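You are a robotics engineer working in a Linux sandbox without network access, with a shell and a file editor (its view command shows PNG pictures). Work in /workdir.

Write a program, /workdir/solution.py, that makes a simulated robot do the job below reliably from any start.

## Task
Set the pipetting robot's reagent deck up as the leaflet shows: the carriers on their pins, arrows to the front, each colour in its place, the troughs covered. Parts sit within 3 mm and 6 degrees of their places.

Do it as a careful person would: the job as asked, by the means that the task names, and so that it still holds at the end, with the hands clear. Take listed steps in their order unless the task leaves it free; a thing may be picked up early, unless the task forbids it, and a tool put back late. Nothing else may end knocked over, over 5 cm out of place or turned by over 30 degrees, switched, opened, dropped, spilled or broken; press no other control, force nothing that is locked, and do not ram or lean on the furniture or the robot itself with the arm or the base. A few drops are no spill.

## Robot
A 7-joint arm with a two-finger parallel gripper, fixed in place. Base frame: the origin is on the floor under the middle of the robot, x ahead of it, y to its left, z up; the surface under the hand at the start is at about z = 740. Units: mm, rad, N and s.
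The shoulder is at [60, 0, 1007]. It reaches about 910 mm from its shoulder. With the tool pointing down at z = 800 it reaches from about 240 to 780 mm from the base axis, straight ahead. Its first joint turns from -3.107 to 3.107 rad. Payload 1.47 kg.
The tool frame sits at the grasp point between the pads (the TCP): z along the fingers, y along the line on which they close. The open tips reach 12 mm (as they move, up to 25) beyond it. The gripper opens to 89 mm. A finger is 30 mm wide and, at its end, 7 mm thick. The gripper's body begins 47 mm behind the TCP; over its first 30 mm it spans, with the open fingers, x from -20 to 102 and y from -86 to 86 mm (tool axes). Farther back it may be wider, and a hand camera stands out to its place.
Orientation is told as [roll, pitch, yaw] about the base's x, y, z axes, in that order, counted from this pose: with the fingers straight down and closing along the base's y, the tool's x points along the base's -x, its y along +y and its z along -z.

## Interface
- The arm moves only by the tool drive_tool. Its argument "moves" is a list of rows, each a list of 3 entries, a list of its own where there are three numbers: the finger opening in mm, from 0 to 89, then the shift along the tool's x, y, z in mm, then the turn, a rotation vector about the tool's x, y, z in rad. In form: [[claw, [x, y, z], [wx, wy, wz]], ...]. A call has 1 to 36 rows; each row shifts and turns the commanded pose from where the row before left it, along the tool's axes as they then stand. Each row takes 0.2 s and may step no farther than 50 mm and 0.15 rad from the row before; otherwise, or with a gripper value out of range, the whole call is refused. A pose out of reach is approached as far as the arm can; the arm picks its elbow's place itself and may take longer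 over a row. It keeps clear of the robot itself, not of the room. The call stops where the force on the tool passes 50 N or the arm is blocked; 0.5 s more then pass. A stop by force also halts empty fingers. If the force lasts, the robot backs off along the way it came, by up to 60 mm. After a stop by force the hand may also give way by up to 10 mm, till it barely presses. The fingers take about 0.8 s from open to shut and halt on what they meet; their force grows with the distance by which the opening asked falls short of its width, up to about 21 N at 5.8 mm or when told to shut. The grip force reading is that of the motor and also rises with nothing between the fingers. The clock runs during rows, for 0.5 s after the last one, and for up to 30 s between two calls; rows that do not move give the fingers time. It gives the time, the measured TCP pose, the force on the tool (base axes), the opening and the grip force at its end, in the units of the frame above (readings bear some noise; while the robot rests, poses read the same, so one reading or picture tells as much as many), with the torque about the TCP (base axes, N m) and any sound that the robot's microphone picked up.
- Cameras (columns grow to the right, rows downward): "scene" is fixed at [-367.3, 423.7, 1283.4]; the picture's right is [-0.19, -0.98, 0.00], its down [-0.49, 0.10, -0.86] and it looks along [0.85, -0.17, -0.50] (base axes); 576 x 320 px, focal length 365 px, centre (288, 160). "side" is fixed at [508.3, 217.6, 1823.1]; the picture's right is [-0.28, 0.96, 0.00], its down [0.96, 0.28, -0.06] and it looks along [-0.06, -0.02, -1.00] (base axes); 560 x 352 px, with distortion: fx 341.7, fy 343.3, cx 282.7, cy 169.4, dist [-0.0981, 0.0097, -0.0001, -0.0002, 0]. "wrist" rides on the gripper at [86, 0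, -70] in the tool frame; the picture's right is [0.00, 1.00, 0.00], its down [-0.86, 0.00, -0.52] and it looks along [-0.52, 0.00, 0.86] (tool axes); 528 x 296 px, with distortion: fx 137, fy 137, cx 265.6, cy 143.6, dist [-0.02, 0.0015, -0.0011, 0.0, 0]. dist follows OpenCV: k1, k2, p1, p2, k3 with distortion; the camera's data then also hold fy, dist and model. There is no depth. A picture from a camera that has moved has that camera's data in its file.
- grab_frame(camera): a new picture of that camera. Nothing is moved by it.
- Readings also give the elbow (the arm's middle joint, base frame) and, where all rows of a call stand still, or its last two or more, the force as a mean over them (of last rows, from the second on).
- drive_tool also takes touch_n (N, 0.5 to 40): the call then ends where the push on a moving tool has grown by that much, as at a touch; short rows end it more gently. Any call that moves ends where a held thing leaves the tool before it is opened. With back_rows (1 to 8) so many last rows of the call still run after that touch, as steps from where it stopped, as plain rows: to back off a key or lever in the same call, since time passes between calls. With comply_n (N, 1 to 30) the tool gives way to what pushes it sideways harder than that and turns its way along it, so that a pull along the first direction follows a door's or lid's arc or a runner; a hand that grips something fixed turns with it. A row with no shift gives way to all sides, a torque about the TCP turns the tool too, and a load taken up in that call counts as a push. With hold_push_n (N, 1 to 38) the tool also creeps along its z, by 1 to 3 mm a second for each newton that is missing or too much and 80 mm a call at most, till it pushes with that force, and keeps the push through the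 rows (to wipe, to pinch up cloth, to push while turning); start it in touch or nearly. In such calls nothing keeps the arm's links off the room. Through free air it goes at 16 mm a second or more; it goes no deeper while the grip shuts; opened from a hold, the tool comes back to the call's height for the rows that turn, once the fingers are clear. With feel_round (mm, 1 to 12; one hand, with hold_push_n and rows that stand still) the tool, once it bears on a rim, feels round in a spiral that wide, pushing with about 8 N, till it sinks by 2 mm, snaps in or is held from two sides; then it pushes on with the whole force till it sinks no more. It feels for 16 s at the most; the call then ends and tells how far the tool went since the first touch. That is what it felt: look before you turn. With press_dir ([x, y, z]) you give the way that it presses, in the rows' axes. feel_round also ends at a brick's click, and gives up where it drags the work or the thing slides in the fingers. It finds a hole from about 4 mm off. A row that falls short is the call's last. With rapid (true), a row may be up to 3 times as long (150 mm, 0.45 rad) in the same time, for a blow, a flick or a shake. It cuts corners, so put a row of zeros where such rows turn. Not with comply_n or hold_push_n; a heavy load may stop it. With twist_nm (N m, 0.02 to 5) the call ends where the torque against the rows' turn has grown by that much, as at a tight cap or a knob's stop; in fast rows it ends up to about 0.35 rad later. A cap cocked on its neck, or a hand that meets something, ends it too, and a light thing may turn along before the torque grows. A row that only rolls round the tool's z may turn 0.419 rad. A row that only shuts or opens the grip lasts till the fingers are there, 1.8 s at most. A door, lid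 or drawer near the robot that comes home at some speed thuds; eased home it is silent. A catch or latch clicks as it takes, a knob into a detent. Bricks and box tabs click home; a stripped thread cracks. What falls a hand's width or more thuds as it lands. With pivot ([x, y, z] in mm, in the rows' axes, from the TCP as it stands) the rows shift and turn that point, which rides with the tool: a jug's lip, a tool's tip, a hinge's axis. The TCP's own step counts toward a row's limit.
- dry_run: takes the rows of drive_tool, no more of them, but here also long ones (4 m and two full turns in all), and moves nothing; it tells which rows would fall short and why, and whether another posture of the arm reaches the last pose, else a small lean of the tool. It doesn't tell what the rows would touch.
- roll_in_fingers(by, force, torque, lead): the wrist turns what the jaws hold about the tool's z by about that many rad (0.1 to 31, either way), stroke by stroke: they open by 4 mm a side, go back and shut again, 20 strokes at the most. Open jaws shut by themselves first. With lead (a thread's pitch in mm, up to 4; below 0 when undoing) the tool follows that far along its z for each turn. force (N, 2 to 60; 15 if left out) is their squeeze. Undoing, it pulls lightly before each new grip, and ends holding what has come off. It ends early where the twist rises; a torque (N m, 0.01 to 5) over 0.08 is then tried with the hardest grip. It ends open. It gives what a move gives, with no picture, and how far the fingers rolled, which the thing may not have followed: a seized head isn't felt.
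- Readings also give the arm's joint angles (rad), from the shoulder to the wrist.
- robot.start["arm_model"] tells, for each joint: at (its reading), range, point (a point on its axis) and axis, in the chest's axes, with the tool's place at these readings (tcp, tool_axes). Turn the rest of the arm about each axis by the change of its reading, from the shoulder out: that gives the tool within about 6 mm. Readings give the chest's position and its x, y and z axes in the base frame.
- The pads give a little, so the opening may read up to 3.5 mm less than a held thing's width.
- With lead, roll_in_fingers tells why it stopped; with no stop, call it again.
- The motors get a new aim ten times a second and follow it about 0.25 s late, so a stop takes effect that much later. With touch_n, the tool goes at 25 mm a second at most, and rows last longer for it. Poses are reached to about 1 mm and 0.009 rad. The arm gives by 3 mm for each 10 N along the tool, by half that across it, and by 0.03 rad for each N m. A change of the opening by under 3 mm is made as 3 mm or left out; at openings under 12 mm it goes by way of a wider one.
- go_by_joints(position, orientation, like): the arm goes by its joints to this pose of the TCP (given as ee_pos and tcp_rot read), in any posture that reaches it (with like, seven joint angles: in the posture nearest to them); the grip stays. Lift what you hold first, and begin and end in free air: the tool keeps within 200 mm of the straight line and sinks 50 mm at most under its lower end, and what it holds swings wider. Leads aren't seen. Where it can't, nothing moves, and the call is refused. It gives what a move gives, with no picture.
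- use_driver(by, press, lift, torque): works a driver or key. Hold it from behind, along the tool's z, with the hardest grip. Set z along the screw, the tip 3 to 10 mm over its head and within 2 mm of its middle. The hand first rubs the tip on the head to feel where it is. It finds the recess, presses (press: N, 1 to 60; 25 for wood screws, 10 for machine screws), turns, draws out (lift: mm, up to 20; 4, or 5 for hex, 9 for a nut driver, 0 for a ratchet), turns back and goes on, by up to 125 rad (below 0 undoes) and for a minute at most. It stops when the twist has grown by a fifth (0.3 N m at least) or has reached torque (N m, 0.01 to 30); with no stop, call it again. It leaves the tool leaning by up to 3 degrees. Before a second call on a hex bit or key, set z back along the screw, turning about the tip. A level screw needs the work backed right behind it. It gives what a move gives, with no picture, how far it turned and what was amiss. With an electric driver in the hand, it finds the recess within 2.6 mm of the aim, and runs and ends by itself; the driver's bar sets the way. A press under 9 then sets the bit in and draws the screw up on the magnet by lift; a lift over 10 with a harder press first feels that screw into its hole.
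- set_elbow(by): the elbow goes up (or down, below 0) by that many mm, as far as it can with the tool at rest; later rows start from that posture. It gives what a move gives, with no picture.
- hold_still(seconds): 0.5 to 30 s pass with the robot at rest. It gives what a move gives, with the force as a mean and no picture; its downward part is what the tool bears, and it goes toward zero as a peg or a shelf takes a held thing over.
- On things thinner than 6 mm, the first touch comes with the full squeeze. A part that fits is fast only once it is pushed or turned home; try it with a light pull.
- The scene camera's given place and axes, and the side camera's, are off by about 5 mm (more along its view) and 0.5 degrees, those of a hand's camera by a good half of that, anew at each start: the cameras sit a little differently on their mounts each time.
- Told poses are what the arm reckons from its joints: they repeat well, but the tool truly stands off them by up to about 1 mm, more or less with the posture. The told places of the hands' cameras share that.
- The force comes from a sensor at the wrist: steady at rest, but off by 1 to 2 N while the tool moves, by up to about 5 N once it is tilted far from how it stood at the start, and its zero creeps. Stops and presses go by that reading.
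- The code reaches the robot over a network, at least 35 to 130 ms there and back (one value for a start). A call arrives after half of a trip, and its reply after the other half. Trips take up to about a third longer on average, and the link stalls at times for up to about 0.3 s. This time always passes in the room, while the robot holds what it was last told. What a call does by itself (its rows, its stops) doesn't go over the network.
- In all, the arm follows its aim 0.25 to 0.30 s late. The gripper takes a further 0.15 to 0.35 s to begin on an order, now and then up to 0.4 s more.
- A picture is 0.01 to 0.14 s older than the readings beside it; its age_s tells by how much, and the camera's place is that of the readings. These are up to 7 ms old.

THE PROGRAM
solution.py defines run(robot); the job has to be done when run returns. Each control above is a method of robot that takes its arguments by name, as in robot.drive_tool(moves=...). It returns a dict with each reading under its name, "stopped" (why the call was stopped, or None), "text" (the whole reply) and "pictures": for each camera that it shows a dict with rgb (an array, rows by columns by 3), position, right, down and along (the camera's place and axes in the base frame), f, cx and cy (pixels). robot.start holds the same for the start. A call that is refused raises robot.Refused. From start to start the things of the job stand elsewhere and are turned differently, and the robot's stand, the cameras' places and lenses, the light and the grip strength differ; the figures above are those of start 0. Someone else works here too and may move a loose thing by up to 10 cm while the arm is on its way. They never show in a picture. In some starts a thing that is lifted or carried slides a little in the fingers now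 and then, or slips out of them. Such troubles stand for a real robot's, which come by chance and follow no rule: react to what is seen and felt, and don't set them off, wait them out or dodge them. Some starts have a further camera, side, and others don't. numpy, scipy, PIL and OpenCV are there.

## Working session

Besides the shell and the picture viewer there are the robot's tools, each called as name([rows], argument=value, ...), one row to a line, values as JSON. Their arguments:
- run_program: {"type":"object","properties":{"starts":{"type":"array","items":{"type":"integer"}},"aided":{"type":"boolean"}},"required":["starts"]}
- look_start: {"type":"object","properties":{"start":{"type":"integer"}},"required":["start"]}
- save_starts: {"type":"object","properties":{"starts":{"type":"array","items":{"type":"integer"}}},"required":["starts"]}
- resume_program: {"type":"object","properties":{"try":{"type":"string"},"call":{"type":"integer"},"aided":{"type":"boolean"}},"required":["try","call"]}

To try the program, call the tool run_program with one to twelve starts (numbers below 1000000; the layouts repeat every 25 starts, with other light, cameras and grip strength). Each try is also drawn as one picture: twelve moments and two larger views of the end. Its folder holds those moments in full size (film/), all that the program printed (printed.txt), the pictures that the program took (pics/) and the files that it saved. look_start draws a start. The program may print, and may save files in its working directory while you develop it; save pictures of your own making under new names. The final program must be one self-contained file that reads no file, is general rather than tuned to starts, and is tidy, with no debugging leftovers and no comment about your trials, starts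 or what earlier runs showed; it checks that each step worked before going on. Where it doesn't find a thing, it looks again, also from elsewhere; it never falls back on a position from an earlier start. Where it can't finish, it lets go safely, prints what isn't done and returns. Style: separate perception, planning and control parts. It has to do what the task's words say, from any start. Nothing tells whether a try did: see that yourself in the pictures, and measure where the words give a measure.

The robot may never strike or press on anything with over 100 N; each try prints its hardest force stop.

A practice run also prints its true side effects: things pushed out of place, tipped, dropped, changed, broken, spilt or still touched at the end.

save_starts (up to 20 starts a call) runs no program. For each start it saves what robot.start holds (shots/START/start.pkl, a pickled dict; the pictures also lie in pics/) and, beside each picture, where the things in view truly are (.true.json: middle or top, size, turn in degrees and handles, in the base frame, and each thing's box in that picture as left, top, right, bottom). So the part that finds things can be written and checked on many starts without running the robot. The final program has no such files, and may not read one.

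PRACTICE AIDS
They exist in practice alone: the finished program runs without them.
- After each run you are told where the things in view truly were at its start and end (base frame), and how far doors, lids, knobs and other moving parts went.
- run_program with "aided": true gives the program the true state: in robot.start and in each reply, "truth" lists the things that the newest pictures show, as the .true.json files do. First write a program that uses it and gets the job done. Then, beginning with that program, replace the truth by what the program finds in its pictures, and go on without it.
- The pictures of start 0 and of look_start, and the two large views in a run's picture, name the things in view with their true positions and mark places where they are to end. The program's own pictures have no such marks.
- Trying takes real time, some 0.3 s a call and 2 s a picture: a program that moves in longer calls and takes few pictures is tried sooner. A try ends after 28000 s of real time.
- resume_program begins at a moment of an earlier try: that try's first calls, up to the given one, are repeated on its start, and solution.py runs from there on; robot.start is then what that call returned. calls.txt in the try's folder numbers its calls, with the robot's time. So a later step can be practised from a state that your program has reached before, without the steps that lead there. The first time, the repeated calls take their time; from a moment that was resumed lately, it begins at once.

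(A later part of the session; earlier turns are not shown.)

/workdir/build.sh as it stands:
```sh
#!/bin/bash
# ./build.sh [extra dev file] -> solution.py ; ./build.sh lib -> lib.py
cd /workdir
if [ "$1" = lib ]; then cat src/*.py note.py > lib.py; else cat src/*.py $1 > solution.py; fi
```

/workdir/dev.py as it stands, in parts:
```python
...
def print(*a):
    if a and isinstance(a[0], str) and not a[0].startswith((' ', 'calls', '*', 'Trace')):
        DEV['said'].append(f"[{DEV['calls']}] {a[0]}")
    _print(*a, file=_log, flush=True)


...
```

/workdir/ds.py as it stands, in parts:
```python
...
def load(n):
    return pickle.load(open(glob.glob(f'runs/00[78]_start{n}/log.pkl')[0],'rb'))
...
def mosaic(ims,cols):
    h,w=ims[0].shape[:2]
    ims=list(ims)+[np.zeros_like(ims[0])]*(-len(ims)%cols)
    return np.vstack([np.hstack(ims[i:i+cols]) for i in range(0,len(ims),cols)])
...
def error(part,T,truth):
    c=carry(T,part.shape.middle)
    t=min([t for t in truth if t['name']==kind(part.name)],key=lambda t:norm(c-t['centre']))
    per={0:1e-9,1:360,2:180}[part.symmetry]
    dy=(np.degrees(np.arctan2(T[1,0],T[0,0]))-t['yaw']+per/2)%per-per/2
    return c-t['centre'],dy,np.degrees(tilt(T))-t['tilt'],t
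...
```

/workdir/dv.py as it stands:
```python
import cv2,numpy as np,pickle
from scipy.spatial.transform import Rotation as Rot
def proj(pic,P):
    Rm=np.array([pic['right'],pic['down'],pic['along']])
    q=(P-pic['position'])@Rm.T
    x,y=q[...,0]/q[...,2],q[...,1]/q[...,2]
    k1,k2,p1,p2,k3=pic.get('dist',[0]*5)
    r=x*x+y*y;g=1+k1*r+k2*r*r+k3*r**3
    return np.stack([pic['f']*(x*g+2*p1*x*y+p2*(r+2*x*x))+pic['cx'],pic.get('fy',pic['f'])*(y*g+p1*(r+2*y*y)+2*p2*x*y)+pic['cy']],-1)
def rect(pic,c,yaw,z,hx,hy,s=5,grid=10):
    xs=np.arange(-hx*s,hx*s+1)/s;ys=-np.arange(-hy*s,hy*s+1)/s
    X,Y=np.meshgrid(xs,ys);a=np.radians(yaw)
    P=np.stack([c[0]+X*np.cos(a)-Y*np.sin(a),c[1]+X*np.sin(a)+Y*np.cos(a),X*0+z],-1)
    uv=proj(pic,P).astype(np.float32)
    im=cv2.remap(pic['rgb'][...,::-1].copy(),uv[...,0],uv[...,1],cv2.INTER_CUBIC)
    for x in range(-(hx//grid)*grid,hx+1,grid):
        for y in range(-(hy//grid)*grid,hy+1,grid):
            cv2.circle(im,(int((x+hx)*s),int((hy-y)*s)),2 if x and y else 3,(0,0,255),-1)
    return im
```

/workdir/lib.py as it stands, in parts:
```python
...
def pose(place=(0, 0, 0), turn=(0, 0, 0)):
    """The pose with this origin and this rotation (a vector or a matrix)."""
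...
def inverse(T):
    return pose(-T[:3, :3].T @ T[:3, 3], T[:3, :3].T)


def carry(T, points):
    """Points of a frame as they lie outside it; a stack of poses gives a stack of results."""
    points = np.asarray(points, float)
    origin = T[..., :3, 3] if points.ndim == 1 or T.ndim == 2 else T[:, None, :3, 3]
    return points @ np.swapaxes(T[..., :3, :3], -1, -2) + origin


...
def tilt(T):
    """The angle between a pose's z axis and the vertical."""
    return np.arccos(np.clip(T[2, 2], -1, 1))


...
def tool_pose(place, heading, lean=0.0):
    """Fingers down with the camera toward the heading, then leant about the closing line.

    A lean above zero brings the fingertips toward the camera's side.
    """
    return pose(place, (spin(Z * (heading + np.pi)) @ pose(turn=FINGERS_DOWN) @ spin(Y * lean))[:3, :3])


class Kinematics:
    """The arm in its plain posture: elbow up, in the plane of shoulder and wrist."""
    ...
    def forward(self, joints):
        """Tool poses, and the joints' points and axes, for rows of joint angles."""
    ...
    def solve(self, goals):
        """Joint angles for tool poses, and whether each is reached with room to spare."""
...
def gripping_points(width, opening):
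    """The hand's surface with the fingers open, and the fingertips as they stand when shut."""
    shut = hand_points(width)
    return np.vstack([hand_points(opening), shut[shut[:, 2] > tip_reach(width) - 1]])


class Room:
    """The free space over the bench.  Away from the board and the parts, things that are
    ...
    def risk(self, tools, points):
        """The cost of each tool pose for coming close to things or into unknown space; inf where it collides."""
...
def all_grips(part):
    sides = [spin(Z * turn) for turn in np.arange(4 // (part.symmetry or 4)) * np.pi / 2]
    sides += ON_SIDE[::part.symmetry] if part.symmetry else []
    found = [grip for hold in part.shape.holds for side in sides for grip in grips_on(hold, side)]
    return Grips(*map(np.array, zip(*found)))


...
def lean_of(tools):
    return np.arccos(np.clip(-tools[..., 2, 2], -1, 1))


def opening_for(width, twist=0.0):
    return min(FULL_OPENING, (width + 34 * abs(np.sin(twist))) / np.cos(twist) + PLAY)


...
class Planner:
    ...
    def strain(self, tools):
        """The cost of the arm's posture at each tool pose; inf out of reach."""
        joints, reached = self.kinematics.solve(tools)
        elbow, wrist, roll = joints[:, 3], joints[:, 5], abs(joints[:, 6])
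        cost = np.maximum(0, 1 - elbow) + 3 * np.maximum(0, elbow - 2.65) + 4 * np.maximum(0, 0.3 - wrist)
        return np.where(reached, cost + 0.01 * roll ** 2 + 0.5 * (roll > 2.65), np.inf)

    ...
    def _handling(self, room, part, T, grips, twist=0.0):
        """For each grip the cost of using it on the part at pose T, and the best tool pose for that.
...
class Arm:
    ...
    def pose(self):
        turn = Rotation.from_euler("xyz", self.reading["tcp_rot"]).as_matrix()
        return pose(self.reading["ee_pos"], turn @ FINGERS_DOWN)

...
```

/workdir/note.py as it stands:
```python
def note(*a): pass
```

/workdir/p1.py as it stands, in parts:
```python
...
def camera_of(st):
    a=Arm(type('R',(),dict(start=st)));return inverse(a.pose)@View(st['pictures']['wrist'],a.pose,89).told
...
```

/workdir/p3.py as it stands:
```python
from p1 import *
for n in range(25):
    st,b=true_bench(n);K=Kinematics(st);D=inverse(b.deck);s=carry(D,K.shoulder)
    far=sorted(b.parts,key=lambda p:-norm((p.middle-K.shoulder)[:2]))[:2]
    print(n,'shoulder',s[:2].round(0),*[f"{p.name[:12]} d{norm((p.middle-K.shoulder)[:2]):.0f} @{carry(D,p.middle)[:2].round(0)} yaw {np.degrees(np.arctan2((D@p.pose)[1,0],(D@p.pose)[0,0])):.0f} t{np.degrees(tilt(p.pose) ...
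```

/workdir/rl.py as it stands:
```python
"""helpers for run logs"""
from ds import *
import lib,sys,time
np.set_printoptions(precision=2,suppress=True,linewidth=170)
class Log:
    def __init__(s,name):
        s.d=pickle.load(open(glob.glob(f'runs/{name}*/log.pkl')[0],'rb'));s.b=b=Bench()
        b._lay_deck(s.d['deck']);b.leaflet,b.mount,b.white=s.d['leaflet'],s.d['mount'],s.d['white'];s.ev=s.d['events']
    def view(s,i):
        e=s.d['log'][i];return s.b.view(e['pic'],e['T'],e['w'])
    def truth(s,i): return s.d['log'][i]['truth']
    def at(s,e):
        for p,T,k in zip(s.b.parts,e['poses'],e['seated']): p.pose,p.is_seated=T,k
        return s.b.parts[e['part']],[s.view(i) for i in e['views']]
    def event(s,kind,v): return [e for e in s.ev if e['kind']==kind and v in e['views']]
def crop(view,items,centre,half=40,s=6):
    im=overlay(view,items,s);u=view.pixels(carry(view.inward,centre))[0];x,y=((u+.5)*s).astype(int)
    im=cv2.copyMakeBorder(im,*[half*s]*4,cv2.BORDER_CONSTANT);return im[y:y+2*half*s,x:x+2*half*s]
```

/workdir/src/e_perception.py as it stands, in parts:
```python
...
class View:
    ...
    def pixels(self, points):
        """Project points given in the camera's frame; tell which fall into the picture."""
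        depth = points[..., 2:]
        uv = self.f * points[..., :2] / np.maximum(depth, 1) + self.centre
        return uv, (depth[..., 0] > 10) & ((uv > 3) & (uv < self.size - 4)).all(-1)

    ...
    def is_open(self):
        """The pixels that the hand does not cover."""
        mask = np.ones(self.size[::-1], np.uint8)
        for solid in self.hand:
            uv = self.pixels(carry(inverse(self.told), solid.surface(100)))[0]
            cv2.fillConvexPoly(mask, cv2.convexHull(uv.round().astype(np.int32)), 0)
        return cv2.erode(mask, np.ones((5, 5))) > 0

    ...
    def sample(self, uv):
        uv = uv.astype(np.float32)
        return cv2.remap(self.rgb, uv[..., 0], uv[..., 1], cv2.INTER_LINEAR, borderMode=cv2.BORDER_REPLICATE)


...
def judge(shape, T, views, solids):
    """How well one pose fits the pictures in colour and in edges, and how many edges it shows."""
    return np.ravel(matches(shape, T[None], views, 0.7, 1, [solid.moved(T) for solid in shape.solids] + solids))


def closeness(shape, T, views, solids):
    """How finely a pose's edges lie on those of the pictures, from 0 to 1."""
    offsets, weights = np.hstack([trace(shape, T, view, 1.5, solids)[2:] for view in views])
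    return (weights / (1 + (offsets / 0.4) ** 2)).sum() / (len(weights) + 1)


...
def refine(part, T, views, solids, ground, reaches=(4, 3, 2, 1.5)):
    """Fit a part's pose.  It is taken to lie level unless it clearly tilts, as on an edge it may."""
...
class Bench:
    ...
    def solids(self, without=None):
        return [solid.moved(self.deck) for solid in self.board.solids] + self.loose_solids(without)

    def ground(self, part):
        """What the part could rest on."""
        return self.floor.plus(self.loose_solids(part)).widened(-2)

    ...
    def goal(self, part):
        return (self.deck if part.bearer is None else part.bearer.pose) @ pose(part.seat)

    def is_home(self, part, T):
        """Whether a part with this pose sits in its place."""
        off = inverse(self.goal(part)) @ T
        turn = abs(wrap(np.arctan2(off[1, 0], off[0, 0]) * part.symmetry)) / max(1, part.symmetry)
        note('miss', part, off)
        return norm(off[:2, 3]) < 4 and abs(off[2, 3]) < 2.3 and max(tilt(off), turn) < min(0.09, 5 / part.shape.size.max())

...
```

```bash
cd /workdir && export OMP_NUM_THREADS=1 OPENBLAS_NUM_THREADS=1 && cut -c1-190 runs/013_start226/dev.txt | head -150
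```

```text
  [33] find tip carrier v14 @[-198.   -0.   17.] ERR [-0.   0.7 -0.4] yaw 0 tilt 0/0 c0.94 e0.65 n158
  [33] find lid of the white trough v14 @[380. 168.  11.] ERR [ 0.1  0.4 -0.1] yaw 0 tilt 0/0 c0.91 e0.48 n105
  [33] find lid of the brown trough v14 @[242. -58.  19.] ERR [0.1 0.7 0.3] yaw 0 tilt 0/0 c0.88 e0.50 n99
  [33] find red vial v14 @[ 174. -139.   37.] ERR [0.3 0.8 0.7] yaw -0 tilt 0/0 c0.70 e0.46 n62
  [33] find yellow vial v14 @[ 107. -177.   30.] ERR [0.4 0.7 1. ] yaw 0 tilt 0/0 c0.85 e0.56 n63
  [33] find green vial v14 @[440. -19.   9.] ERR [ 0.3 -0.5 -0.1] yaw 0 tilt 90/89 c0.77 e0.32 n59
  [33] find blue vial v14 @[ 359. -160.   29.] ERR [0.1 0.4 0.2] yaw -0 tilt 0/0 c0.67 e0.38 n64
  [33] find tip rack v14 @[282. 223.  22.] ERR [ 0.4  0.1 -0.2] yaw -0 tilt 0/0 c0.73 e0.51 n66
  [33] find trough carrier v14 @[-381.  -17.   18.] ERR [-0.1  0.6  0.1] yaw 0 tilt 0/0 c0.84 e0.50 n188
  [33] find vial carrier v14 @[-287.   -0.   18.] ERR [0.1 0.5 0.2] yaw -0 tilt 0/0 c0.95 e0.68 n159
  [33] find white trough v14 @[188.  56.  28.] ERR [-0.1  0.7  0.3] yaw 0 tilt 0/0 c0.92 e0.53 n105
  [33] find brown trough v14 @[292.  69.  28.] ERR [ 0.2  0.7 -0. ] yaw 1 tilt 0/0 c0.82 e0.54 n105
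  [33] find used tip cup v14 @[ 275. -170.   29.] ERR [0.2 0.8 2.4] yaw 0 tilt 0/0 c0.86 e0.39 n76
  [38] find trough carrier v[15, 16] @[-381.  -17.   16.] ERR [ 0.   0.6 -1.3] yaw 0 tilt 0/0 c0.80 e0.52 n160
  [44] find vial carrier v[17, 18] @[-287.   -0.   17.] ERR [-0.   0.5 -0.3] yaw -0 tilt 0/0 c0.96 e0.71 n128
  [44] plan vial carrier PARK w34 lean 0.79->0.79 tw 0 grip [  0. -12.  31.] cost 3.88
  [54] in hand vial carrier v[21] @[-284.  -46.   63.] ERR [-0.5 -0.3 -0. ] yaw -0 tilt 0/0 slid [-0.7 -0.3 -0.6] -0.000 [5.8 5.8 5.2 4.6 2.9 3.5 5.9] c0.90 e0.70 n25
  [55] lowered short -0.4 f [-1.4, -1.9, 2.7] None
  [63] find vial carrier v[22, 23] @[-286.  -45.   17.] ERR [ 0.4  0.8 -0.2] yaw 0 tilt 0/0 c0.95 e0.72 n134
  [69] find trough carrier v[24, 25] @[-381.  -17.   16.] ERR [-0.1  0.7 -1.2] yaw 0 tilt 0/0 c0.80 e0.52 n160
  [73] find vial carrier v[26, 27] @[-286.  -45.   18.] ERR [ 0.3  0.7 -0.1] yaw 0 tilt 0/0 c0.94 e0.72 n134
  [73] plan vial carrier PARK w34 lean 0.26->0.26 tw 0 grip [ -0. -12.  33.] cost 2.67
  [83] in hand vial carrier v[30] @[301. -17.  61.] ERR [0.3 0.7 0.2] yaw -0 tilt 0/0 slid [-0.1  0.  -0.1] 0.001 [6.  6.  5.8 5.8 5.7 3.6 6.1] c0.92 e0.70 n35
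  [84] lowered short -0.3 f [-0.3, -0.7, -0.2] None
  [92] find vial carrier v[31, 32] @[300. -15.  18.] ERR [0.1 0.3 0.1] yaw -0 tilt 0/0 c0.93 e0.72 n158
  [92] confirm red vial v[32] @[ 174. -138.   37.] ERR [0.5 0.2 0.6] yaw -0 tilt 0/0 c0.58 e0.22 n53
  [92] find red vial v[32] @[ 174. -138.   37.] ERR [0.4 0.3 0.5] yaw -0 tilt 0/0 c0.58 e0.22 n53
  [92] confirm green vial v[31] @[440. -19.   9.] ERR [ 0.7 -0.9 -0.1] yaw -0 tilt 90/89 c0.63 e0.19 n53
  [92] find green vial v[31] @[438. -19.   8.] ERR [ 0.7  1.6 -0.3] yaw -0 tilt 90/89 c0.62 e0.21 n55
  [98] find trough carrier v[33, 34] @[-381.  -17.   17.] ERR [ 0.1  0.8 -1.1] yaw 0 tilt 0/0 c0.79 e0.52 n160
  [98] plan trough carrier PARK w40 lean 1.05->0.52 tw 0.5 grip [ 0. 49. 32.] cost 22.79
  [110] in hand trough carrier v[37] @[179. -15. 135.] ERR [0.7 0.  0.6] yaw 0 tilt 90/90 slid [1.5 0.2 4.7] -0.001 [3.  3.  2.7 3.6 3.7 2.4 1.5] c0.81 e0.58 n42
  [111] lowered short 0.3 f [-0.5, -0.3, 2.5] None
  [120] find trough carrier v[38, 39] @[181. -16.  94.] ERR [-0.3  0.9 -1. ] yaw -180 tilt 90/90 c0.91 e0.41 n90
  [120] plan trough carrier PARK w40 lean 1.05->0.52 tw 0 grip [ 0. 28. 32.] cost 4.70
  [125] confirm trough carrier v[40] @[182. -14.  94.] ERR [ 1.7 -0.1 -0.7] yaw -179 tilt 90/90 c0.73 e0.28 n148
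  [125] find trough carrier v[40] @[181. -13.  94.] ERR [ 2.4  0.3 -0.3] yaw -174 tilt 90/90 c0.73 e0.27 n148
  [125] confirm vial carrier v[40] @[299. -17.  18.] ERR [-2.1  1.5  0.1] yaw -0 tilt 1/0 c0.75 e0.33 n82
  [127] confirm trough carrier v[41] @[181. -14.  94.] ERR [ 1.5  0.2 -0.8] yaw -179 tilt 90/90 c0.75 e0.21 n139
  [127] find trough carrier v[41] @[181. -14.  94.] ERR [ 1.5  0.3 -0.6] yaw -178 tilt 90/90 c0.75 e0.22 n138
  [131] in hand trough carrier v[42] @[-315.  -76.   62.] ERR [ 0.2  0.5 -0.5] yaw 179 tilt 0/179 slid [-0.8 -0.   1. ] -0.000 [0.8 0.8 0.7 0.7 0.4 0.5 0.8] c0.80 e0.12 n34
  [132] lowered short 0.9 f [0.0, 0.3, 1.4] None
  [155] find tip carrier v9 @[-198.   -0.   17.] ERR [-0.   0.5 -0.6] yaw -0 tilt 0/0 c0.89 e0.64 n155
  [155] find lid of the white trough v9 @[380. 168.  11.] ERR [ 0.1  0.3 -0.1] yaw 0 tilt 0/0 c0.91 e0.50 n108
  [155] find lid of the brown trough v9 @[242. -58.  19.] ERR [-0.   0.8  0.7] yaw 0 tilt 0/0 c0.89 e0.51 n116
  [155] find red vial v9 @[ 174. -139.   38.] ERR [0.3 0.8 0.9] yaw -0 tilt 0/0 c0.66 e0.44 n60
  [155] find yellow vial v9 @[ 107. -177.   30.] ERR [0.6 0.7 1.4] yaw 0 tilt 0/0 c0.75 e0.53 n63
  [155] find green vial v9 @[439. -19.   8.] ERR [ 0.3  0.5 -0.5] yaw -0 tilt 90/89 c0.78 e0.31 n58
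  [155] find blue vial v9 @[ 359. -160.   29.] ERR [0.4 0.5 0.4] yaw -0 tilt 0/0 c0.64 e0.34 n61
  [155] find tip rack v9 @[282. 223.  23.] ERR [ 0.2 -0.1  0.2] yaw -0 tilt 0/0 c0.74 e0.52 n56
  [155] find trough carrier v9 @[-315.  -75.   18.] ERR [0.5 0.4 0.1] yaw -180 tilt 0/180 c0.66 e0.33 n182
  [155] find vial carrier v9 @[300. -15.  18.] ERR [-0.1  0.5  0. ] yaw -0 tilt 0/0 c0.91 e0.67 n161
  [155] find white trough v9 @[188.  56.  28.] ERR [-0.1  0.7  0.4] yaw 0 tilt 0/0 c0.91 e0.52 n105
  [155] find brown trough v9 @[292.  69.  27.] ERR [ 0.1  0.7 -0.4] yaw 1 tilt 0/0 c0.82 e0.51 n88
  [155] find used tip cup v9 @[ 275. -170.   29.] ERR [0.4 0.6 2.8] yaw 0 tilt 0/0 c0.86 e0.41 n75
  [161] find trough carrier v[52, 53] @[-315.  -75.   17.] ERR [ 0.1  0.3 -0.9] yaw 0 tilt 180/180 c0.75 e0.51 n88
  [161] plan trough carrier PARK w40 lean 0.52->1.05 tw 0 grip [  0.  13. -12.] cost 8.73
  [171] in hand trough carrier v[56] @[180. -13. 139.] ERR [ 1.4 -0.6 -0.9] yaw 0 tilt 90/90 slid [1.4 0.4 0.7] 0.000 [3.9 3.9 3.4 2.3 2.1 1.9 3.8] c0.91 e0.42 n9
  [172] lowered short -1.3 f [-1.2, 1.5, -1.6] None
  [180] find trough carrier v[57, 58] @[179. -16.  94.] ERR [-0.1  0.8 -0.3] yaw -0 tilt 90/90 c0.81 e0.53 n102
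  [180] plan trough carrier PARK w40 lean 1.05->0.52 tw 0 grip [ 0. 47. 32.] cost 4.75
  [184] confirm trough carrier v[59] @[179. -15.  94.] ERR [-22.5 122.7  56.6] yaw -171 tilt 90/15 c0.07 e-0.06 n148
trough carrier: things have moved
  [190] find trough carrier v[60, 61] @[302.   8.  35.] ERR [ 0.3 -0.6 -2.2] yaw -179 tilt 16/15 c0.63 e0.40 n163
  [194] find trough carrier v[62, 63] @[301.   8.  36.] ERR [ 0.2  0.1 -1.2] yaw 0 tilt 15/15 c0.88 e0.57 n181
  [194] confirm green vial v[62] @[438. -19.   8.] ERR [ 0.8  1.1 -0.5] yaw -0 tilt 90/89 c0.63 e0.23 n55
  [194] find green vial v[62] @[438. -19.   8.] ERR [ 0.6  1.  -0.5] yaw 0 tilt 90/89 c0.64 e0.24 n55
  [194] plan trough carrier seat w40 lean 0.19->0.26 tw 0 grip [ -0. -19.  32.] cost 0.94
  [198] confirm used tip cup v[64] @[ 275. -170.   29.] ERR [1.1 0.2 2.8] yaw 0 tilt 0/0 c0.80 e0.29 n71
  [198] find used tip cup v[64] @[ 274. -172.   28.] ERR [-1.5  1.1  0.9] yaw 0 tilt 0/0 c0.79 e0.30 n72
  [204] in hand trough carrier v[66] @[-82.   2.  77.] ERR [-0.3 -0.4 -0.4] yaw -0 tilt 0/0 slid [ 1.4 -0.2 -0.3] 0.001 [2.2 2.2 2.4 2.1 2.5 2.3 4. ] c0.63 e0.68 n42
  [205] lowered short 0.2 f [-0.4, -0.2, 0.8] None
  [214] find trough carrier v[67, 68] @[-82.   0.  32.] ERR [ 0.1  0.3 -0.2] yaw 0 tilt 0/0 home 7.87 free 7.29 c0.89 e0.60 n183
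  [214] miss trough carrier [ 0.2  0.1 -0.1] tilt 0.000 yaw 0.002
  [218] find vial carrier v[69, 70] @[300. -15.  18.] ERR [-0.2  0.4 -0. ] yaw -0 tilt 0/0 c0.94 e0.72 n159
  [218] confirm red vial v[70] @[ 174. -138.   37.] ERR [0.9 0.2 0.8] yaw 0 tilt 0/0 c0.59 e0.21 n53
  [218] find red vial v[70] @[ 174. -138.   37.] ERR [0.4 0.7 0.6] yaw 0 tilt 0/0 c0.56 e0.22 n55
  [218] confirm green vial v[69] @[439. -19.   8.] ERR [ 0.6  0.7 -0.5] yaw -0 tilt 90/89 c0.62 e0.21 n55
  [218] find green vial v[69] @[438. -19.   9.] ERR [0.5 1.6 0.2] yaw 0 tilt 90/89 c0.64 e0.22 n55
  [218] plan vial carrier seat w34 lean 0.00->0.00 tw 0 grip [-0. -6. 27.] cost 0.46
  [228] in hand vial carrier v[73] @[-1. -2. 77.] ERR [ 0.3  0.1 -0.3] yaw 0 tilt 0/0 slid [-1.  -0.1 -0.4] -0.001 [4.7 4.7 4.7 4.7 4.8 2.2 6.1] c0.90 e0.69 n40
  [229] lowered short 0.3 f [-1.0, -1.1, 4.1] None
  [237] find vial carrier v[74, 75] @[-0.  0. 32.] ERR [ 0.2  0.5 -0.2] yaw -0 tilt 0/0 home 8.35 free 8.47 c0.96 e0.64 n159
  [237] miss vial carrier [-0.1  0.3 -0. ] tilt 0.000 yaw -0.005
  [241] find tip carrier v[76, 77] @[-198.   -0.   17.] ERR [-0.3  0.6 -0.8] yaw -0 tilt 0/0 c0.95 e0.69 n161
  [241] plan tip carrier seat w56 lean 0.00->0.00 tw 0 grip [ -0. -13.  27.] cost 0.90
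  [241] plan tip carrier seat w56 lean 0.26->0.26 tw 0 grip [ 0. -5. 30.] cost 0.69
  [251] in hand tip carrier v[80] @[82. -0. 79.] ERR [-0.3  0.6 -0.4] yaw 0 tilt 0/0 slid [ 0.2 -0.6 -0.8] 0.000 [6.5 6.5 6.5 6.2 6.2 4.7 6.6] c0.89 e0.75 n40
  [252] lowered short -0.4 f [-0.4, -0.8, -0.1] None
  [260] find tip carrier v[81, 82] @[82.  0. 32.] ERR [ 0.1 -0.1 -0.2] yaw -0 tilt 0/0 home 8.43 free 8.57 c0.93 e0.62 n186
  [260] miss tip carrier [-0.5  0.2 -0.1] tilt 0.000 yaw -0.001
  [265] find white trough v[83, 84] @[188.  56.  27.] ERR [-0.   0.5 -0.7] yaw 0 tilt 0/0 c0.88 e0.56 n80
  [265] plan white trough seat w28 lean 0.00->0.00 tw 0 grip [ 0.  0. 50.] cost 0.40
  [275] in hand white trough v[87] @[-82. -35.  94.] ERR [-0.3  0.6 -0.8] yaw 0 tilt 0/0 slid [-0.  -0.2 -0.8] -0.000 [4.5 4.5 4.5 4.3 4.5 4.3 4.5] c0.90 e0.53 n26
  [276] lowered short 0.2 f [0.1, 0.0, 1.5] None
  [284] find white trough v[88, 89] @[-83. -35.  47.] ERR [ 0.1 -0.  -0.2] yaw -0 tilt 0/0 home 5.40 free 5.42 c0.92 e0.63 n74
  [284] miss white trough [-0.5  0.1 -0. ] tilt 0.000 yaw -0.002
  [288] find brown trough v[90, 91] @[291.  70.  27.] ERR [-0.5  0.1 -0.5] yaw -1 tilt 0/0 c0.90 e0.67 n80
  [288] plan brown trough seat w28 lean 0.00->0.00 tw 0 grip [ 0.  0. 50.] cost 0.40
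  [298] in hand brown trough v[94] @[-82.  34.  94.] ERR [ 0.1 -0.3 -0. ] yaw 0 tilt 0/0 slid [-1.1 -0.3 -0.9] -0.000 [2.5 2.5 2.2 2.2 1.4 2.6 2.9] c0.72 e0.45 n26
  [299] lowered short -0.2 f [0.1, -0.2, 1.4] None
  [307] find brown trough v[95, 96] @[-82.  35.  47.] ERR [ 0.2  0.7 -0.2] yaw -0 tilt 0/0 home 4.61 free 4.68 c0.90 e0.55 n74
  [307] miss brown trough [-0.3  0.2 -0. ] tilt 0.000 yaw -0.005
  [311] find lid of the white trough v[97, 98] @[380. 168.  11.] ERR [0.5 0.3 0.2] yaw 0 tilt 0/0 c0.96 e0.56 n92
  [311] confirm green vial v[98] @[439. -20.   8.] ERR [-0.5  0.1 -0.5] yaw -0 tilt 90/89 c0.79 e0.31 n51
  [311] find green vial v[98] @[439. -16.  10.] ERR [3.1 0.7 1.6] yaw -0 tilt 90/89 c0.80 e0.30 n54
  [311] plan lid of the white trough seat w12 lean 0.00->0.00 tw 0 grip [ 0.  0. 41.] cost 0.76
  [315] confirm green vial v[99] @[439. -20.   8.] ERR [-0.2  0.2 -0.5] yaw -0 tilt 90/89 c0.73 e0.30 n56
  [315] find green vial v[99] @[439. -20.   8.] ERR [-0.2  0.3 -0.5] yaw 0 tilt 90/89 c0.73 e0.31 n57
  [321] in hand lid of the white trough v[101] @[-83. -34. 118.] ERR [0.3 0.1 1.1] yaw -0 tilt 0/0 slid [ 0.  -0.1 -1. ] -0.000 [2.5 2.5 2.4 2.5 2.5 2.3 2.4] c0.78 e0.37 n26
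  [322] lowered short 1.2 f [-0.2, -0.4, 3.1] None
  [330] find lid of the white trough v[102, 103] @[-83. -35.  71.] ERR [-0.2  0.6 -0.2] yaw -0 tilt 0/0 home 5.54 free 5.74 c0.95 e0.56 n92
  [330] miss lid of the white trough [-1.1 -0.2 -0. ] tilt 0.000 yaw -0.001
  [334] find lid of the brown trough v[104, 105] @[242. -57.  19.] ERR [0.3 0.7 0.2] yaw 0 tilt 0/0 c0.95 e0.56 n92
  [334] plan lid of the brown trough seat w12 lean 0.00->0.00 tw 0 grip [ 0.  0. 41.] cost 0.75
  [344] in hand lid of the brown trough v[108] @[-83.  36. 116.] ERR [-0.5 -0.  -1.5] yaw -0 tilt 0/0 slid [ 0.4 -0.2  0.1] -0.000 [3.3 3.3 3.4 2.5 3.3 3.1 3.4] c0.85 e0.52 n26
  [345] lowered short -0.9 f [-0.1, 0.0, 0.5] None
  [353] find lid of the brown trough v[109, 110] @[-82.  36.  71.] ERR [-0.1  0.3 -0.2] yaw -0 tilt 0/0 home 5.73 free 5.72 c0.95 e0.58 n92
  [353] miss lid of the brown trough [ 0.1  0.9 -0. ] tilt 0.000 yaw -0.001
  [357] find red vial v[111, 112] @[ 174. -139.   37.] ERR [0.3 0.7 0.2] yaw -0 tilt 0/0 c0.66 e0.49 n57
  [357] plan red vial seat w18 lean 0.00->0.00 tw 0 grip [ 0.  0. 57.] cost 0.45
  [367] in hand red vial v[115] @[  1. -54. 102.] ERR [ 0.4 -0.2 -0.6] yaw -0 tilt 0/0 slid [-0.5  0.1 -0.3] -0.000 [1.8 1.8 1.7 1.7 1.8 1.6 1.8] c0.69 e0.35 n20
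  [368] lowered short -0.1 f [-0.3, -0.2, 0.7] None
  [377] find red vial v[116, 117] @[ -1. -54.  57.] ERR [0.1 0.2 0.4] yaw -0 tilt 0/0 home 2.43 free 2.29 c0.68 e0.47 n47
  [377] miss red vial [-0.7  0.1 -0. ] tilt 0.000 yaw 0.000
  [381] find yellow vial v[118, 119] @[ 107. -177.   29.] ERR [0.5 0.7 0.3] yaw -0 tilt 0/0 c0.83 e0.58 n60
  [381] plan yellow vial seat w18 lean 0.00->0.00 tw 0 grip [ 0.  0. 51.] cost 0.34
  [391] in hand yellow vial v[122] @[  0. -18. 102.] ERR [-0.3 -0.7 -0.8] yaw -0 tilt 0/0 slid [-0.7 -0.1 -0.5] -0.000 [1.6 1.6 1.6 1.8 1.4 1.  1.6] c0.74 e0.33 n20
  [392] lowered short -0.3 f [-0.1, 0.1, 0.4] None
  [400] find yellow vial v[123, 124] @[ -0. -18.  57.] ERR [ 0.4 -0.1  0.4] yaw 0 tilt 0/0 home 2.59 free 2.54 c0.68 e0.51 n46
  [400] miss yellow vial [-0.4  0.5 -0. ] tilt 0.000 yaw 0.000
  [404] find green vial v[125, 126] @[439. -19.   8.] ERR [ 0.3  0.3 -0.6] yaw 0 tilt 90/89 c0.91 e0.43 n54
green vial: there is no way to grip it
  [408] find blue vial v[127, 128] @[ 359. -160.   29.] ERR [0.5 0.5 0. ] yaw 0 tilt 0/0 c0.85 e0.56 n59
  [408] plan blue vial seat w18 lean 0.00->0.00 tw 0 grip [ 0.  0. 57.] cost 1.36
  [408] plan blue vial seat w18 lean 0.26->0.26 tw 0 grip [ 0.  8. 60.] cost 0.83
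  [418] in hand blue vial v[131] @[ -0.  53. 102.] ERR [ 0.3 -0.2 -0.8] yaw -0 tilt 0/1 slid [-0.   0.1 -0. ] 0.000 [1.5 1.5 1.3 1.5 1.3 1.5 1.5] c0.42 e0.50 n20
  [419] lowered short -0.8 f [-0.1, 0.2, 1.2] None
  [427] find blue vial v[132, 133] @[-1. 54. 57.] ERR [0.3 0.2 0.3] yaw -0 tilt 0/0 home 2.30 free 2.49 c0.65 e0.48 n46
  [427] miss blue vial [-0.8  0.4 -0. ] tilt 0.000 yaw 0.000
  [431] find used tip cup v[134, 135] @[ 275. -170.   27.] ERR [0.5 0.3 0.2] yaw -0 tilt 0/0 c0.93 e0.57 n76
  [431] plan used tip cup seat w38 lean 0.00->0.00 tw 0 grip [ 0. -0. 51.] cost 1.32
  [431] plan used tip cup seat w38 lean 0.26->0.26 tw 0 grip [ 0.  7. 54.] cost 0.78
  [441] in hand used tip cup v[138] @[ 82.  40. 100.] ERR [-0.   0.2  0.4] yaw -0 tilt 0/0 slid [-0.3 -0.1 -0.2] -0.000 [3.5 3.5 3.3 3.2 3.1 1.8 3.6] c0.82 e0.53 n27
  [442] lowered short 0.7 f [-0.5, 0.7, 2.4] None
  [450] find used tip cup v[139, 140] @[81. 41. 54.] ERR [-0.2 -0.  -0.1] yaw 0 tilt 0/0 home 3.60 free 3.71 c0.71 e0.60 n61
  [450] miss used tip cup [-0.6  0.9 -0. ] tilt 0.000 yaw -0.000
  [454] find tip rack v[141, 142] @[282. 223.  22.] ERR [ 0.3 -0.1 -0.1] yaw -0 tilt 0/0 c0.93 e0.51 n64
  [454] plan tip rack seat w44 lean 0.00->0.00 tw 0 grip [ 0.  0. 52.] cost 0.74
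  [464] in hand tip rack v[145] @[ 82. -35.  96.] ERR [-0.7  0.5 -0.7] yaw 0 tilt 0/0 slid [-0.2 -0.3 -0.3] -0.001 [1.5 1.5 1.6 1.1 1.6 2.1 1.6] c0.66 e0.39 n18
```

```bash
cd /workdir && export OMP_NUM_THREADS=1 OPENBLAS_NUM_THREADS=1 && ./build.sh lib && python p3.py
```

```text
0 shoulder [ -78. -433.] yellow vial d744 @[272. 224.] yaw -3 t0; used tip cup d732 @[339. 168.] yaw -107 t0; near 323
1 shoulder [ 380. -415.] trough carri d859 @[-381.  -17.] yaw 177 t0; vial carrier d786 @[-287.    0.] yaw 0 t0; near 255
2 shoulder [ -28. -483.] tip rack d722 @[337. 140.] yaw 46 t9; green vial d646 @[400.   1.] yaw 98 t0; near 343
3 shoulder [  34. -518.] yellow vial d749 @[297. 183.] yaw -171 t0; lid of the b d713 @[394.  97.] yaw 75 t0; near 378
4 shoulder [ -78. -482.] red vial d800 @[266. 240.] yaw -68 t0; blue vial d717 @[249. 156.] yaw -113 t0; near 352
5 shoulder [ 380. -315.] trough carri d809 @[-365.    0.] yaw 0 t0; vial carrier d738 @[-287.    0.] yaw 0 t0; near 210
6 shoulder [ 330. -365.] trough carri d785 @[-365.    0.] yaw 0 t0; vial carrier d717 @[-287.    0.] yaw 0 t0; near 201
7 shoulder [ -70. -365.] lid of the b d704 @[300. 234.] yaw 141 t0; tip rack d662 @[424.  76.] yaw 156 t11; near 284
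8 shoulder [  22. -482.] used tip cup d772 @[301. 238.] yaw 57 t0; lid of the w d726 @[358. 161.] yaw 77 t0; near 331
9 shoulder [-128. -482.] yellow vial d757 @[289. 149.] yaw -126 t0; used tip cup d733 @[387.  40.] yaw -71 t0; near 436
10 shoulder [ -28. -432.] tip rack d710 @[305. 195.] yaw -59 t0; lid of the w d658 @[398.  70.] yaw 42 t0; near 438
11 shoulder [ -78. -482.] green vial d832 @[375. 216.] yaw 5 t0; blue vial d700 @[347.  74.] yaw -65 t0; near 371
12 shoulder [ -77. -533.] tip rack d793 @[337. 144.] yaw 39 t8; red vial d792 @[400. 100.] yaw 17 t0; near 385
13 shoulder [-170. -365.] tip rack d764 @[370. 175.] yaw 154 t0; red vial d724 @[404.  76.] yaw -34 t0; near 327
14 shoulder [-178. -432.] tip rack d764 @[284. 177.] yaw -96 t0; yellow vial d738 @[403.  24.] yaw -1 t0; near 375
15 shoulder [-127. -433.] red vial d750 @[241. 220.] yaw 1 t0; lid of the b d740 @[309. 165.] yaw 102 t0; near 335
16 shoulder [-127. -482.] yellow vial d833 @[375. 182.] yaw -34 t0; used tip cup d795 @[430.  85.] yaw -73 t15; near 378
17 shoulder [  22. -533.] tip rack d835 @[296. 256.] yaw 69 t0; trough carri d712 @[-444.    6.] yaw 173 t180; near 374
18 shoulder [-170. -365.] tip rack d771 @[368. 187.] yaw -177 t0; lid of the w d726 @[417.  62.] yaw -70 t16; near 366
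19 shoulder [ -28. -483.] lid of the b d753 @[332. 179.] yaw -132 t0; tip rack d694 @[384.  76.] yaw -137 t0; near 461
20 shoulder [-177. -432.] tip rack d757 @[352. 109.] yaw -5 t0; yellow vial d687 @[374. -22.] yaw -141 t0; near 359
21 shoulder [-120. -365.] tip rack d679 @[383.  91.] yaw 6 t0; green vial d657 @[439. -21.] yaw -90 t90; near 307
22 shoulder [ -70. -365.] tip rack d687 @[298. 215.] yaw -58 t0; used tip cup d665 @[400. 106.] yaw -161 t0; near 241
23 shoulder [ 230. -365.] trough carri d757 @[-406.   46.] yaw -178 t0; vial carrier d633 @[-287.    0.] yaw 0 t0; near 197
24 shoulder [-127. -433.] green vial d745 @[375. 117.] yaw 35 t0; tip rack d742 @[419.  69.] yaw -87 t15; near 380
```

```bash
cd /workdir && export OMP_NUM_THREADS=1 OPENBLAS_NUM_THREADS=1 && cat > p4.py <<'E'
from rl import *
from p1 import camera_of
L=Log('013_start226');b=L.b;st=L.d['start']
pl=Planner(Kinematics(st),b,camera_of(st))
print(pl.kinematics.limits.T, pl.kinematics.points)
e=L.event('find',33)[0];p,V=L.at(e);p.pose=e['T']
def show(tag):
    room=Room(b,p);ev=all_grips(p);D=inverse(b.deck)
    for tw in (0,-.25,.25,-.5,.5,-.65,.65):
        c,t=pl._handling(room,p,p.pose,ev,tw);c=c+ev.costs;i=c.argmin()
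        if np.isfinite(c[i]):
            pts=gripping_points(ev.widths[i],opening_for(ev.widths[i],tw))
            print(tag,tw,'n',np.isfinite(c).sum(),f'cost {c[i]:.2f} grip {ev.costs[i]:.2f} lean {lean_of(t[i]):.2f}',ev.tools[i][:3,3],'risk',[room.risk(t[[i]]@pose((0,0,-k)),pts) for k in (0,30,60)],'strain',pl.strain(t[[i]]),pl.kinematics.solve(t[[i]])[0][0],(D@t[i])[:3,2])
show('as run')
for q in b.parts[1:3]: q.pose=b.goal(q)
show('others seated')
E
python p4.py
```

```text
[[-3.05 -2.02 -3.05 -0.05 -3.05 -1.66 -3.05]
 [ 3.05  2.06  3.05  3.16  3.05  3.11  3.05]] [[  59.9    -0.08 1006.9 ]
 [  59.9    -0.08 1006.9 ]
 [  68.52  208.73 1212.3 ]
 [ 113.22  188.55 1230.9 ]
 [ 402.9     2.26 1299.4 ]
 [ 402.9     2.26 1299.4 ]
 [ 460.42  -47.32 1202.4 ]]
as run 0.5 n 10 cost 13.94 grip 0.82 lean 1.05 [ 0.   49.43 31.61] risk [array([10.28]), array([10.03]), array([11.65])] strain [0.37] [ 1.26  1.4   0.    0.66 -1.32  0.7   1.73] [-0.38  0.78 -0.5 ]
as run 0.65 n 29 cost 2.10 grip 1.00 lean 0.79 [ 0.   43.67 35.29] risk [array([0.03]), array([0.]), array([0.])] strain [0.35] [ 1.2   1.36  0.    0.66 -0.81  0.58  1.17] [-0.4   0.58 -0.71]
others seated 0.5 n 10 cost 13.94 grip 0.82 lean 1.05 [ 0.   49.43 31.61] risk [array([10.28]), array([10.03]), array([11.65])] strain [0.37] [ 1.26  1.4   0.    0.66 -1.32  0.7   1.73] [-0.38  0.78 -0.5 ]
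others seated 0.65 n 29 cost 2.10 grip 1.00 lean 0.79 [ 0.   43.67 35.29] risk [array([0.03]), array([0.]), array([0.])] strain [0.35] [ 1.2   1.36  0.    0.66 -0.81  0.58  1.17] [-0.4   0.58 -0.71]
```

```bash
cd /workdir && export OMP_NUM_THREADS=1 OPENBLAS_NUM_THREADS=1 && cat > p5.py <<'E'
from rl import *
L=Log('013_start226');b=L.b;st=L.d['start'];K=Kinematics(st)
for x in (740,750,760,770,775,780,785,790,800):
    T=tool_pose((x,0,800),0)[None];j,ok=K.solve(T);print(x,j[0],ok,(K.forward(j)[0][0]-T[0])[:3,3])
import glob
for f in sorted(glob.glob('runs/01[1-3]*/log.pkl')):
    d=pickle.load(open(f,'rb'));j=np.array([v['j'] for v in d['log']]);print(f,j[:,3].min(),j[:,3].max())
E
python p5.py; ls v | head -50; ls pics | head
```

```text
740 [-0.    0.93  0.    1.14 -0.    1.08  0.  ] [ True] [-0.03 -0.   -0.  ]
750 [-0.    0.98  0.    1.05 -0.    1.12  0.  ] [ True] [-0.06 -0.   -0.  ]
760 [-0.    1.04  0.    0.94 -0.    1.16  0.  ] [ True] [-0.16 -0.   -0.01]
770 [-0.    1.11  0.    0.81 -0.    1.22  0.  ] [ True] [-0.05 -0.   -0.  ]
775 [-0.    1.15  0.    0.73 -0.    1.26  0.  ] [ True] [-0.14 -0.   -0.01]
780 [-0.    1.22  0.    0.61 -0.    1.31  0.  ] [False] [-0.11 -0.   -0.01]
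785 [-0.    1.33  0.    0.4  -0.    1.41  0.  ] [False] [-0.94 -0.   -0.06]
790 [-0.    1.37  0.    0.34 -0.    1.43  0.  ] [False] [-4.52 -0.   -0.27]
800 [-0.    1.18  0.    0.69 -0.    1.26  0.  ] [False] [-19.44   0.    -1.16]
runs/011_start203/log.pkl 0.698 2.59
runs/011_start205/log.pkl 0.667 3.046
runs/011_start221/log.pkl 1.058 2.948
runs/012_start200/log.pkl 0.88 2.768
runs/012_start201/log.pkl 0.682 2.745
runs/012_start206/log.pkl 0.695 2.908
runs/012_start217/log.pkl 0.819 2.588
runs/013_start202/log.pkl 1.068 2.705
runs/013_start209/log.pkl 0.684 2.669
runs/013_start223/log.pkl 0.728 2.929
runs/013_start226/log.pkl 0.689 2.742
a.png
b.png
g0.png
g1.png
s0_scene.png
s0_side.png
s0_wrist.png
```

```bash
cd /workdir && export OMP_NUM_THREADS=1 OPENBLAS_NUM_THREADS=1 && cat > q16.py <<'E'
from rl import *
def flips(p):
    m=p.shape.middle
    return [pose(m,a*np.pi)@pose(-m) for a in (0*X,Z,Y,X)]
for name in sys.argv[1:]:
    L=Log(name);b=L.b
    for e in L.ev:
        if e['kind']!='find' or e['part']>2 or e['T'] is None or len(e['views'])>5: continue
        p,V=L.at(e);T=e['T']
        if b.is_home(p,T): continue
        so,g=b.solids(p),b.ground(p);out=[]
        for F in flips(p):
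            R=lib.refine(p,T@F,V,so,g);c,ed,n=lib.judge(p.shape,R,V,so);w=c*(ed+.05)*np.sqrt(n);cl=closeness(p.shape,R,V,so)
            out.append(f"{w:.2f}x{cl:.2f}={w*cl:.2f}")
        er=error(p,T,L.truth(e['views'][-1]))
        print(name,p.name[:6],e['views'],f"tilt {np.degrees(tilt(T)):.0f}/{er[3]['tilt']} dyaw {er[1]:.0f}",*out,sep='  ',flush=True)
E
python q16.py 013_start226 012_start217 012_start201
```

```text
013_start226  trough  [15, 16]  tilt 0/0 dyaw 0  5.73x0.54=3.08  4.30x0.49=2.11  3.81x0.40=1.53  3.53x0.38=1.35
013_start226  vial c  [17, 18]  tilt 0/0 dyaw -0  8.18x0.61=5.03  7.50x0.52=3.88  6.30x0.63=3.99  6.11x0.60=3.63
013_start226  vial c  [22, 23]  tilt 0/0 dyaw 0  8.44x0.57=4.81  7.71x0.50=3.82  6.63x0.56=3.73  6.28x0.54=3.37
013_start226  trough  [24, 25]  tilt 0/0 dyaw 0  5.74x0.54=3.10  4.44x0.48=2.14  3.85x0.41=1.57  3.53x0.38=1.32
013_start226  vial c  [26, 27]  tilt 0/0 dyaw 0  8.40x0.58=4.84  8.31x0.51=4.25  6.51x0.57=3.72  7.06x0.58=4.08
013_start226  vial c  [31, 32]  tilt 0/0 dyaw -0  9.01x0.63=5.69  8.26x0.54=4.48  7.32x0.65=4.78  7.01x0.62=4.36
013_start226  trough  [33, 34]  tilt 0/0 dyaw 0  5.68x0.53=3.02  4.25x0.48=2.03  3.67x0.40=1.46  3.40x0.37=1.25
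013_start226  trough  [38, 39]  tilt 90/90 dyaw -180  3.91x0.37=1.43  3.78x0.36=1.37  3.78x0.39=1.49  3.60x0.36=1.30
013_start226  trough  [40]  tilt 90/90 dyaw -174  2.77x0.45=1.23  2.65x0.40=1.06  4.37x0.77=3.37  3.75x0.70=2.61
013_start226  trough  [41]  tilt 90/90 dyaw -178  2.33x0.40=0.94  2.17x0.40=0.87  3.96x0.77=3.04  3.06x0.73=2.24
013_start226  trough  [52, 53]  tilt 180/180 dyaw 0  3.90x0.53=2.06  3.62x0.50=1.80  2.71x0.31=0.84  2.71x0.29=0.77
013_start226  trough  [57, 58]  tilt 90/90 dyaw -0  4.75x0.59=2.82  4.64x0.56=2.61  4.95x0.60=2.99  4.37x0.58=2.54
013_start226  trough  [59]  tilt 0/15 dyaw -0  2.02x0.28=0.57  1.08x0.29=0.31  1.96x0.28=0.54  2.02x0.36=0.73
013_start226  trough  [60, 61]  tilt 16/15 dyaw -179  3.62x0.49=1.79  4.82x0.51=2.45  2.50x0.39=0.97  2.52x0.43=1.09
013_start226  trough  [62, 63]  tilt 15/15 dyaw 0  7.34x0.61=4.48  5.36x0.55=2.97  5.05x0.54=2.71  4.26x0.48=2.06
013_start226  vial c  [69, 70]  tilt 0/0 dyaw -0  9.07x0.62=5.58  8.21x0.54=4.42  7.18x0.63=4.55  6.95x0.60=4.17
013_start226  tip ca  [76, 77]  tilt 0/0 dyaw -0  8.96x0.68=6.08  4.89x0.37=1.79  6.87x0.63=4.36  6.52x0.60=3.89
012_start217  trough  [15, 16]  tilt 180/180 dyaw -0  5.32x0.64=3.41  5.00x0.61=3.06  3.94x0.38=1.51  3.63x0.37=1.33
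012_start217  trough  [18, 19]  tilt 180/180 dyaw -0  4.71x0.64=3.02  4.46x0.62=2.77  3.62x0.38=1.38  3.43x0.37=1.27
012_start217  trough  [23]  tilt 90/90 dyaw 0  4.39x0.76=3.32  4.21x0.72=3.04  3.72x0.61=2.28  3.04x0.52=1.60
012_start217  vial c  [29, 30]  tilt 0/0 dyaw 0  8.75x0.76=6.63  7.69x0.68=5.26  6.89x0.80=5.53  6.37x0.77=4.88
012_start217  tip ca  [36, 37]  tilt 0/0 dyaw 0  8.65x0.81=6.99  4.54x0.44=1.98  6.64x0.79=5.24  6.28x0.72=4.53
012_start217  tip ca  [38]  tilt 0/0 dyaw -3  7.05x0.66=4.66  3.48x0.34=1.19  5.41x0.62=3.34  5.30x0.59=3.10
012_start217  tip ca  [39, 40]  tilt 0/0 dyaw 0  8.68x0.74=6.46  4.81x0.45=2.18  6.69x0.75=5.01  6.15x0.70=4.33
012_start217  tip ca  [41, 42]  tilt 0/0 dyaw -0  9.53x0.81=7.68  5.24x0.48=2.52  7.85x0.80=6.32  7.46x0.76=5.67
012_start201  trough  [15, 16]  tilt 0/0 dyaw 1  5.61x0.62=3.48  4.34x0.54=2.36  3.83x0.52=2.00  3.39x0.46=1.56
012_start201  trough  [20, 21]  tilt 0/0 dyaw 1  6.50x0.72=4.68  5.18x0.64=3.33  5.74x0.68=3.90  4.99x0.63=3.16
012_start201  vial c  [27, 28]  tilt 0/0 dyaw 0  8.42x0.69=5.81  7.30x0.59=4.33  6.14x0.71=4.35  5.65x0.65=3.66
012_start201  tip ca  [34, 35]  tilt 0/0 dyaw 0  9.09x0.74=6.73  5.01x0.40=1.99  6.94x0.70=4.85  6.44x0.64=4.14
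```

```bash
cd /workdir && cat lf.py | head -30; ls runs/003_start1 runs/004_start2 runs/005_start22 runs/004_start2/pics | head -60
```

```text
from ds import *
from dv import proj
out=[]
for n in ALL:
    d=load(n);L=[t for t in d['truth'] if t['name']=='deck leaflet'][0]
    a=np.radians(L['yaw']);ex=np.array([np.cos(a),np.sin(a),0]);ey=np.array([-np.sin(a),np.cos(a),0])
    o=np.array([*L['centre'][:2],741.])-96.5*ey;up=np.cos(np.radians(62))*ey+np.sin(np.radians(62))*np.array([0,0,1])
    U,W=np.meshgrid(np.arange(60,215,.5),np.arange(150,0,-.5))
    P=o+U[...,None]*ex+W[...,None]*up
    best=None
    for e in d['log']:
        p=e['pic'];q=(P[::20,::20]-p['position'])@np.array(p['along'])
        if q.min()<10: continue
        uv=proj(p,P[::20,::20]);ins=((uv>0)&(uv<[528,225])).all(-1).mean()
        ar=cv2.contourArea(np.array([uv[0,0],uv[0,-1],uv[-1,-1],uv[-1,0]],np.float32))
        s=(ins>.93)*ar
        if best is None or s>best[0]:best=(s,p)
    uv=proj(best[1],P).astype(np.float32)
    im=cv2.remap(best[1]['rgb'][...,::-1].copy(),uv[...,0],uv[...,1],cv2.INTER_CUBIC)
    im=np.clip(im*(230/np.percentile(im,90)),0,255).astype(np.uint8)
    cv2.putText(im,str(n),(5,20),0,.6,(0,0,255),2);out.append(im)
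cv2.imwrite('v/a.png',mosaic(out,5))
runs/003_start1:
pics

runs/004_start2:
calls.txt
film
film.png
log.pkl
pics
printed.txt
solution.py

runs/004_start2/pics:
000_scene.json
000_scene.png
000_side.json
000_side.png
000_wrist.json
000_wrist.png
002_wrist.json
002_wrist.png
004_wrist.json
004_wrist.png
007_wrist.json
007_wrist.png
009_wrist.json
009_wrist.png
011_wrist.json
011_wrist.png
013_wrist.json
013_wrist.png
016_wrist.json
016_wrist.png
018_wrist.json
018_wrist.png
020_wrist.json
020_wrist.png

runs/005_start22:
calls.txt
film
film.png
log.pkl
pics
printed.txt
solution.py
```

```bash
cd /workdir && export OMP_NUM_THREADS=1 OPENBLAS_NUM_THREADS=1 && cat > lf2.py <<'E'
from rl import *
import glob
out=[]
for name in ['013_start202','013_start209','013_start223','012_start200']:
    L=Log(name);b=L.b
    U,W=np.meshgrid(np.arange(-210,210,.55),np.arange(297,0,-.55))
    P=carry(b.leaflet@pose((0,0,2),X*np.radians(62)),np.stack([U,W,0*U],-1).reshape(-1,3)).reshape(*U.shape,3)
    acc=np.zeros(P.shape);ws=np.zeros(U.shape)
    for i in range(len(L.d['log'])):
        v=L.view(i);q=carry(v.inward,P.reshape(-1,3));uv,ok=v.pixels(q)
        if ok.mean()<.1: continue
        uv=uv.reshape(*U.shape,2);ok=ok.reshape(U.shape);c=np.clip(uv,0,v.size-1).astype(int);ok&=v.is_open[c[...,1],c[...,0]]
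        a=abs(np.gradient(uv[...,0],axis=1)*np.gradient(uv[...,1],axis=0)-np.gradient(uv[...,0],axis=0)*np.gradient(uv[...,1],axis=1))
        w=ok*np.minimum(a,2)**4;acc+=w[...,None]*v.sample(uv);ws+=w
    im=acc/(ws[...,None]+1e-20);out.append(np.clip(im[...,::-1]*230/np.percentile(im,90),0,255).astype(np.uint8))
cv2.imwrite('v/a.png',mosaic(out,2))
E
python lf2.py
```

```text
(no output)
```

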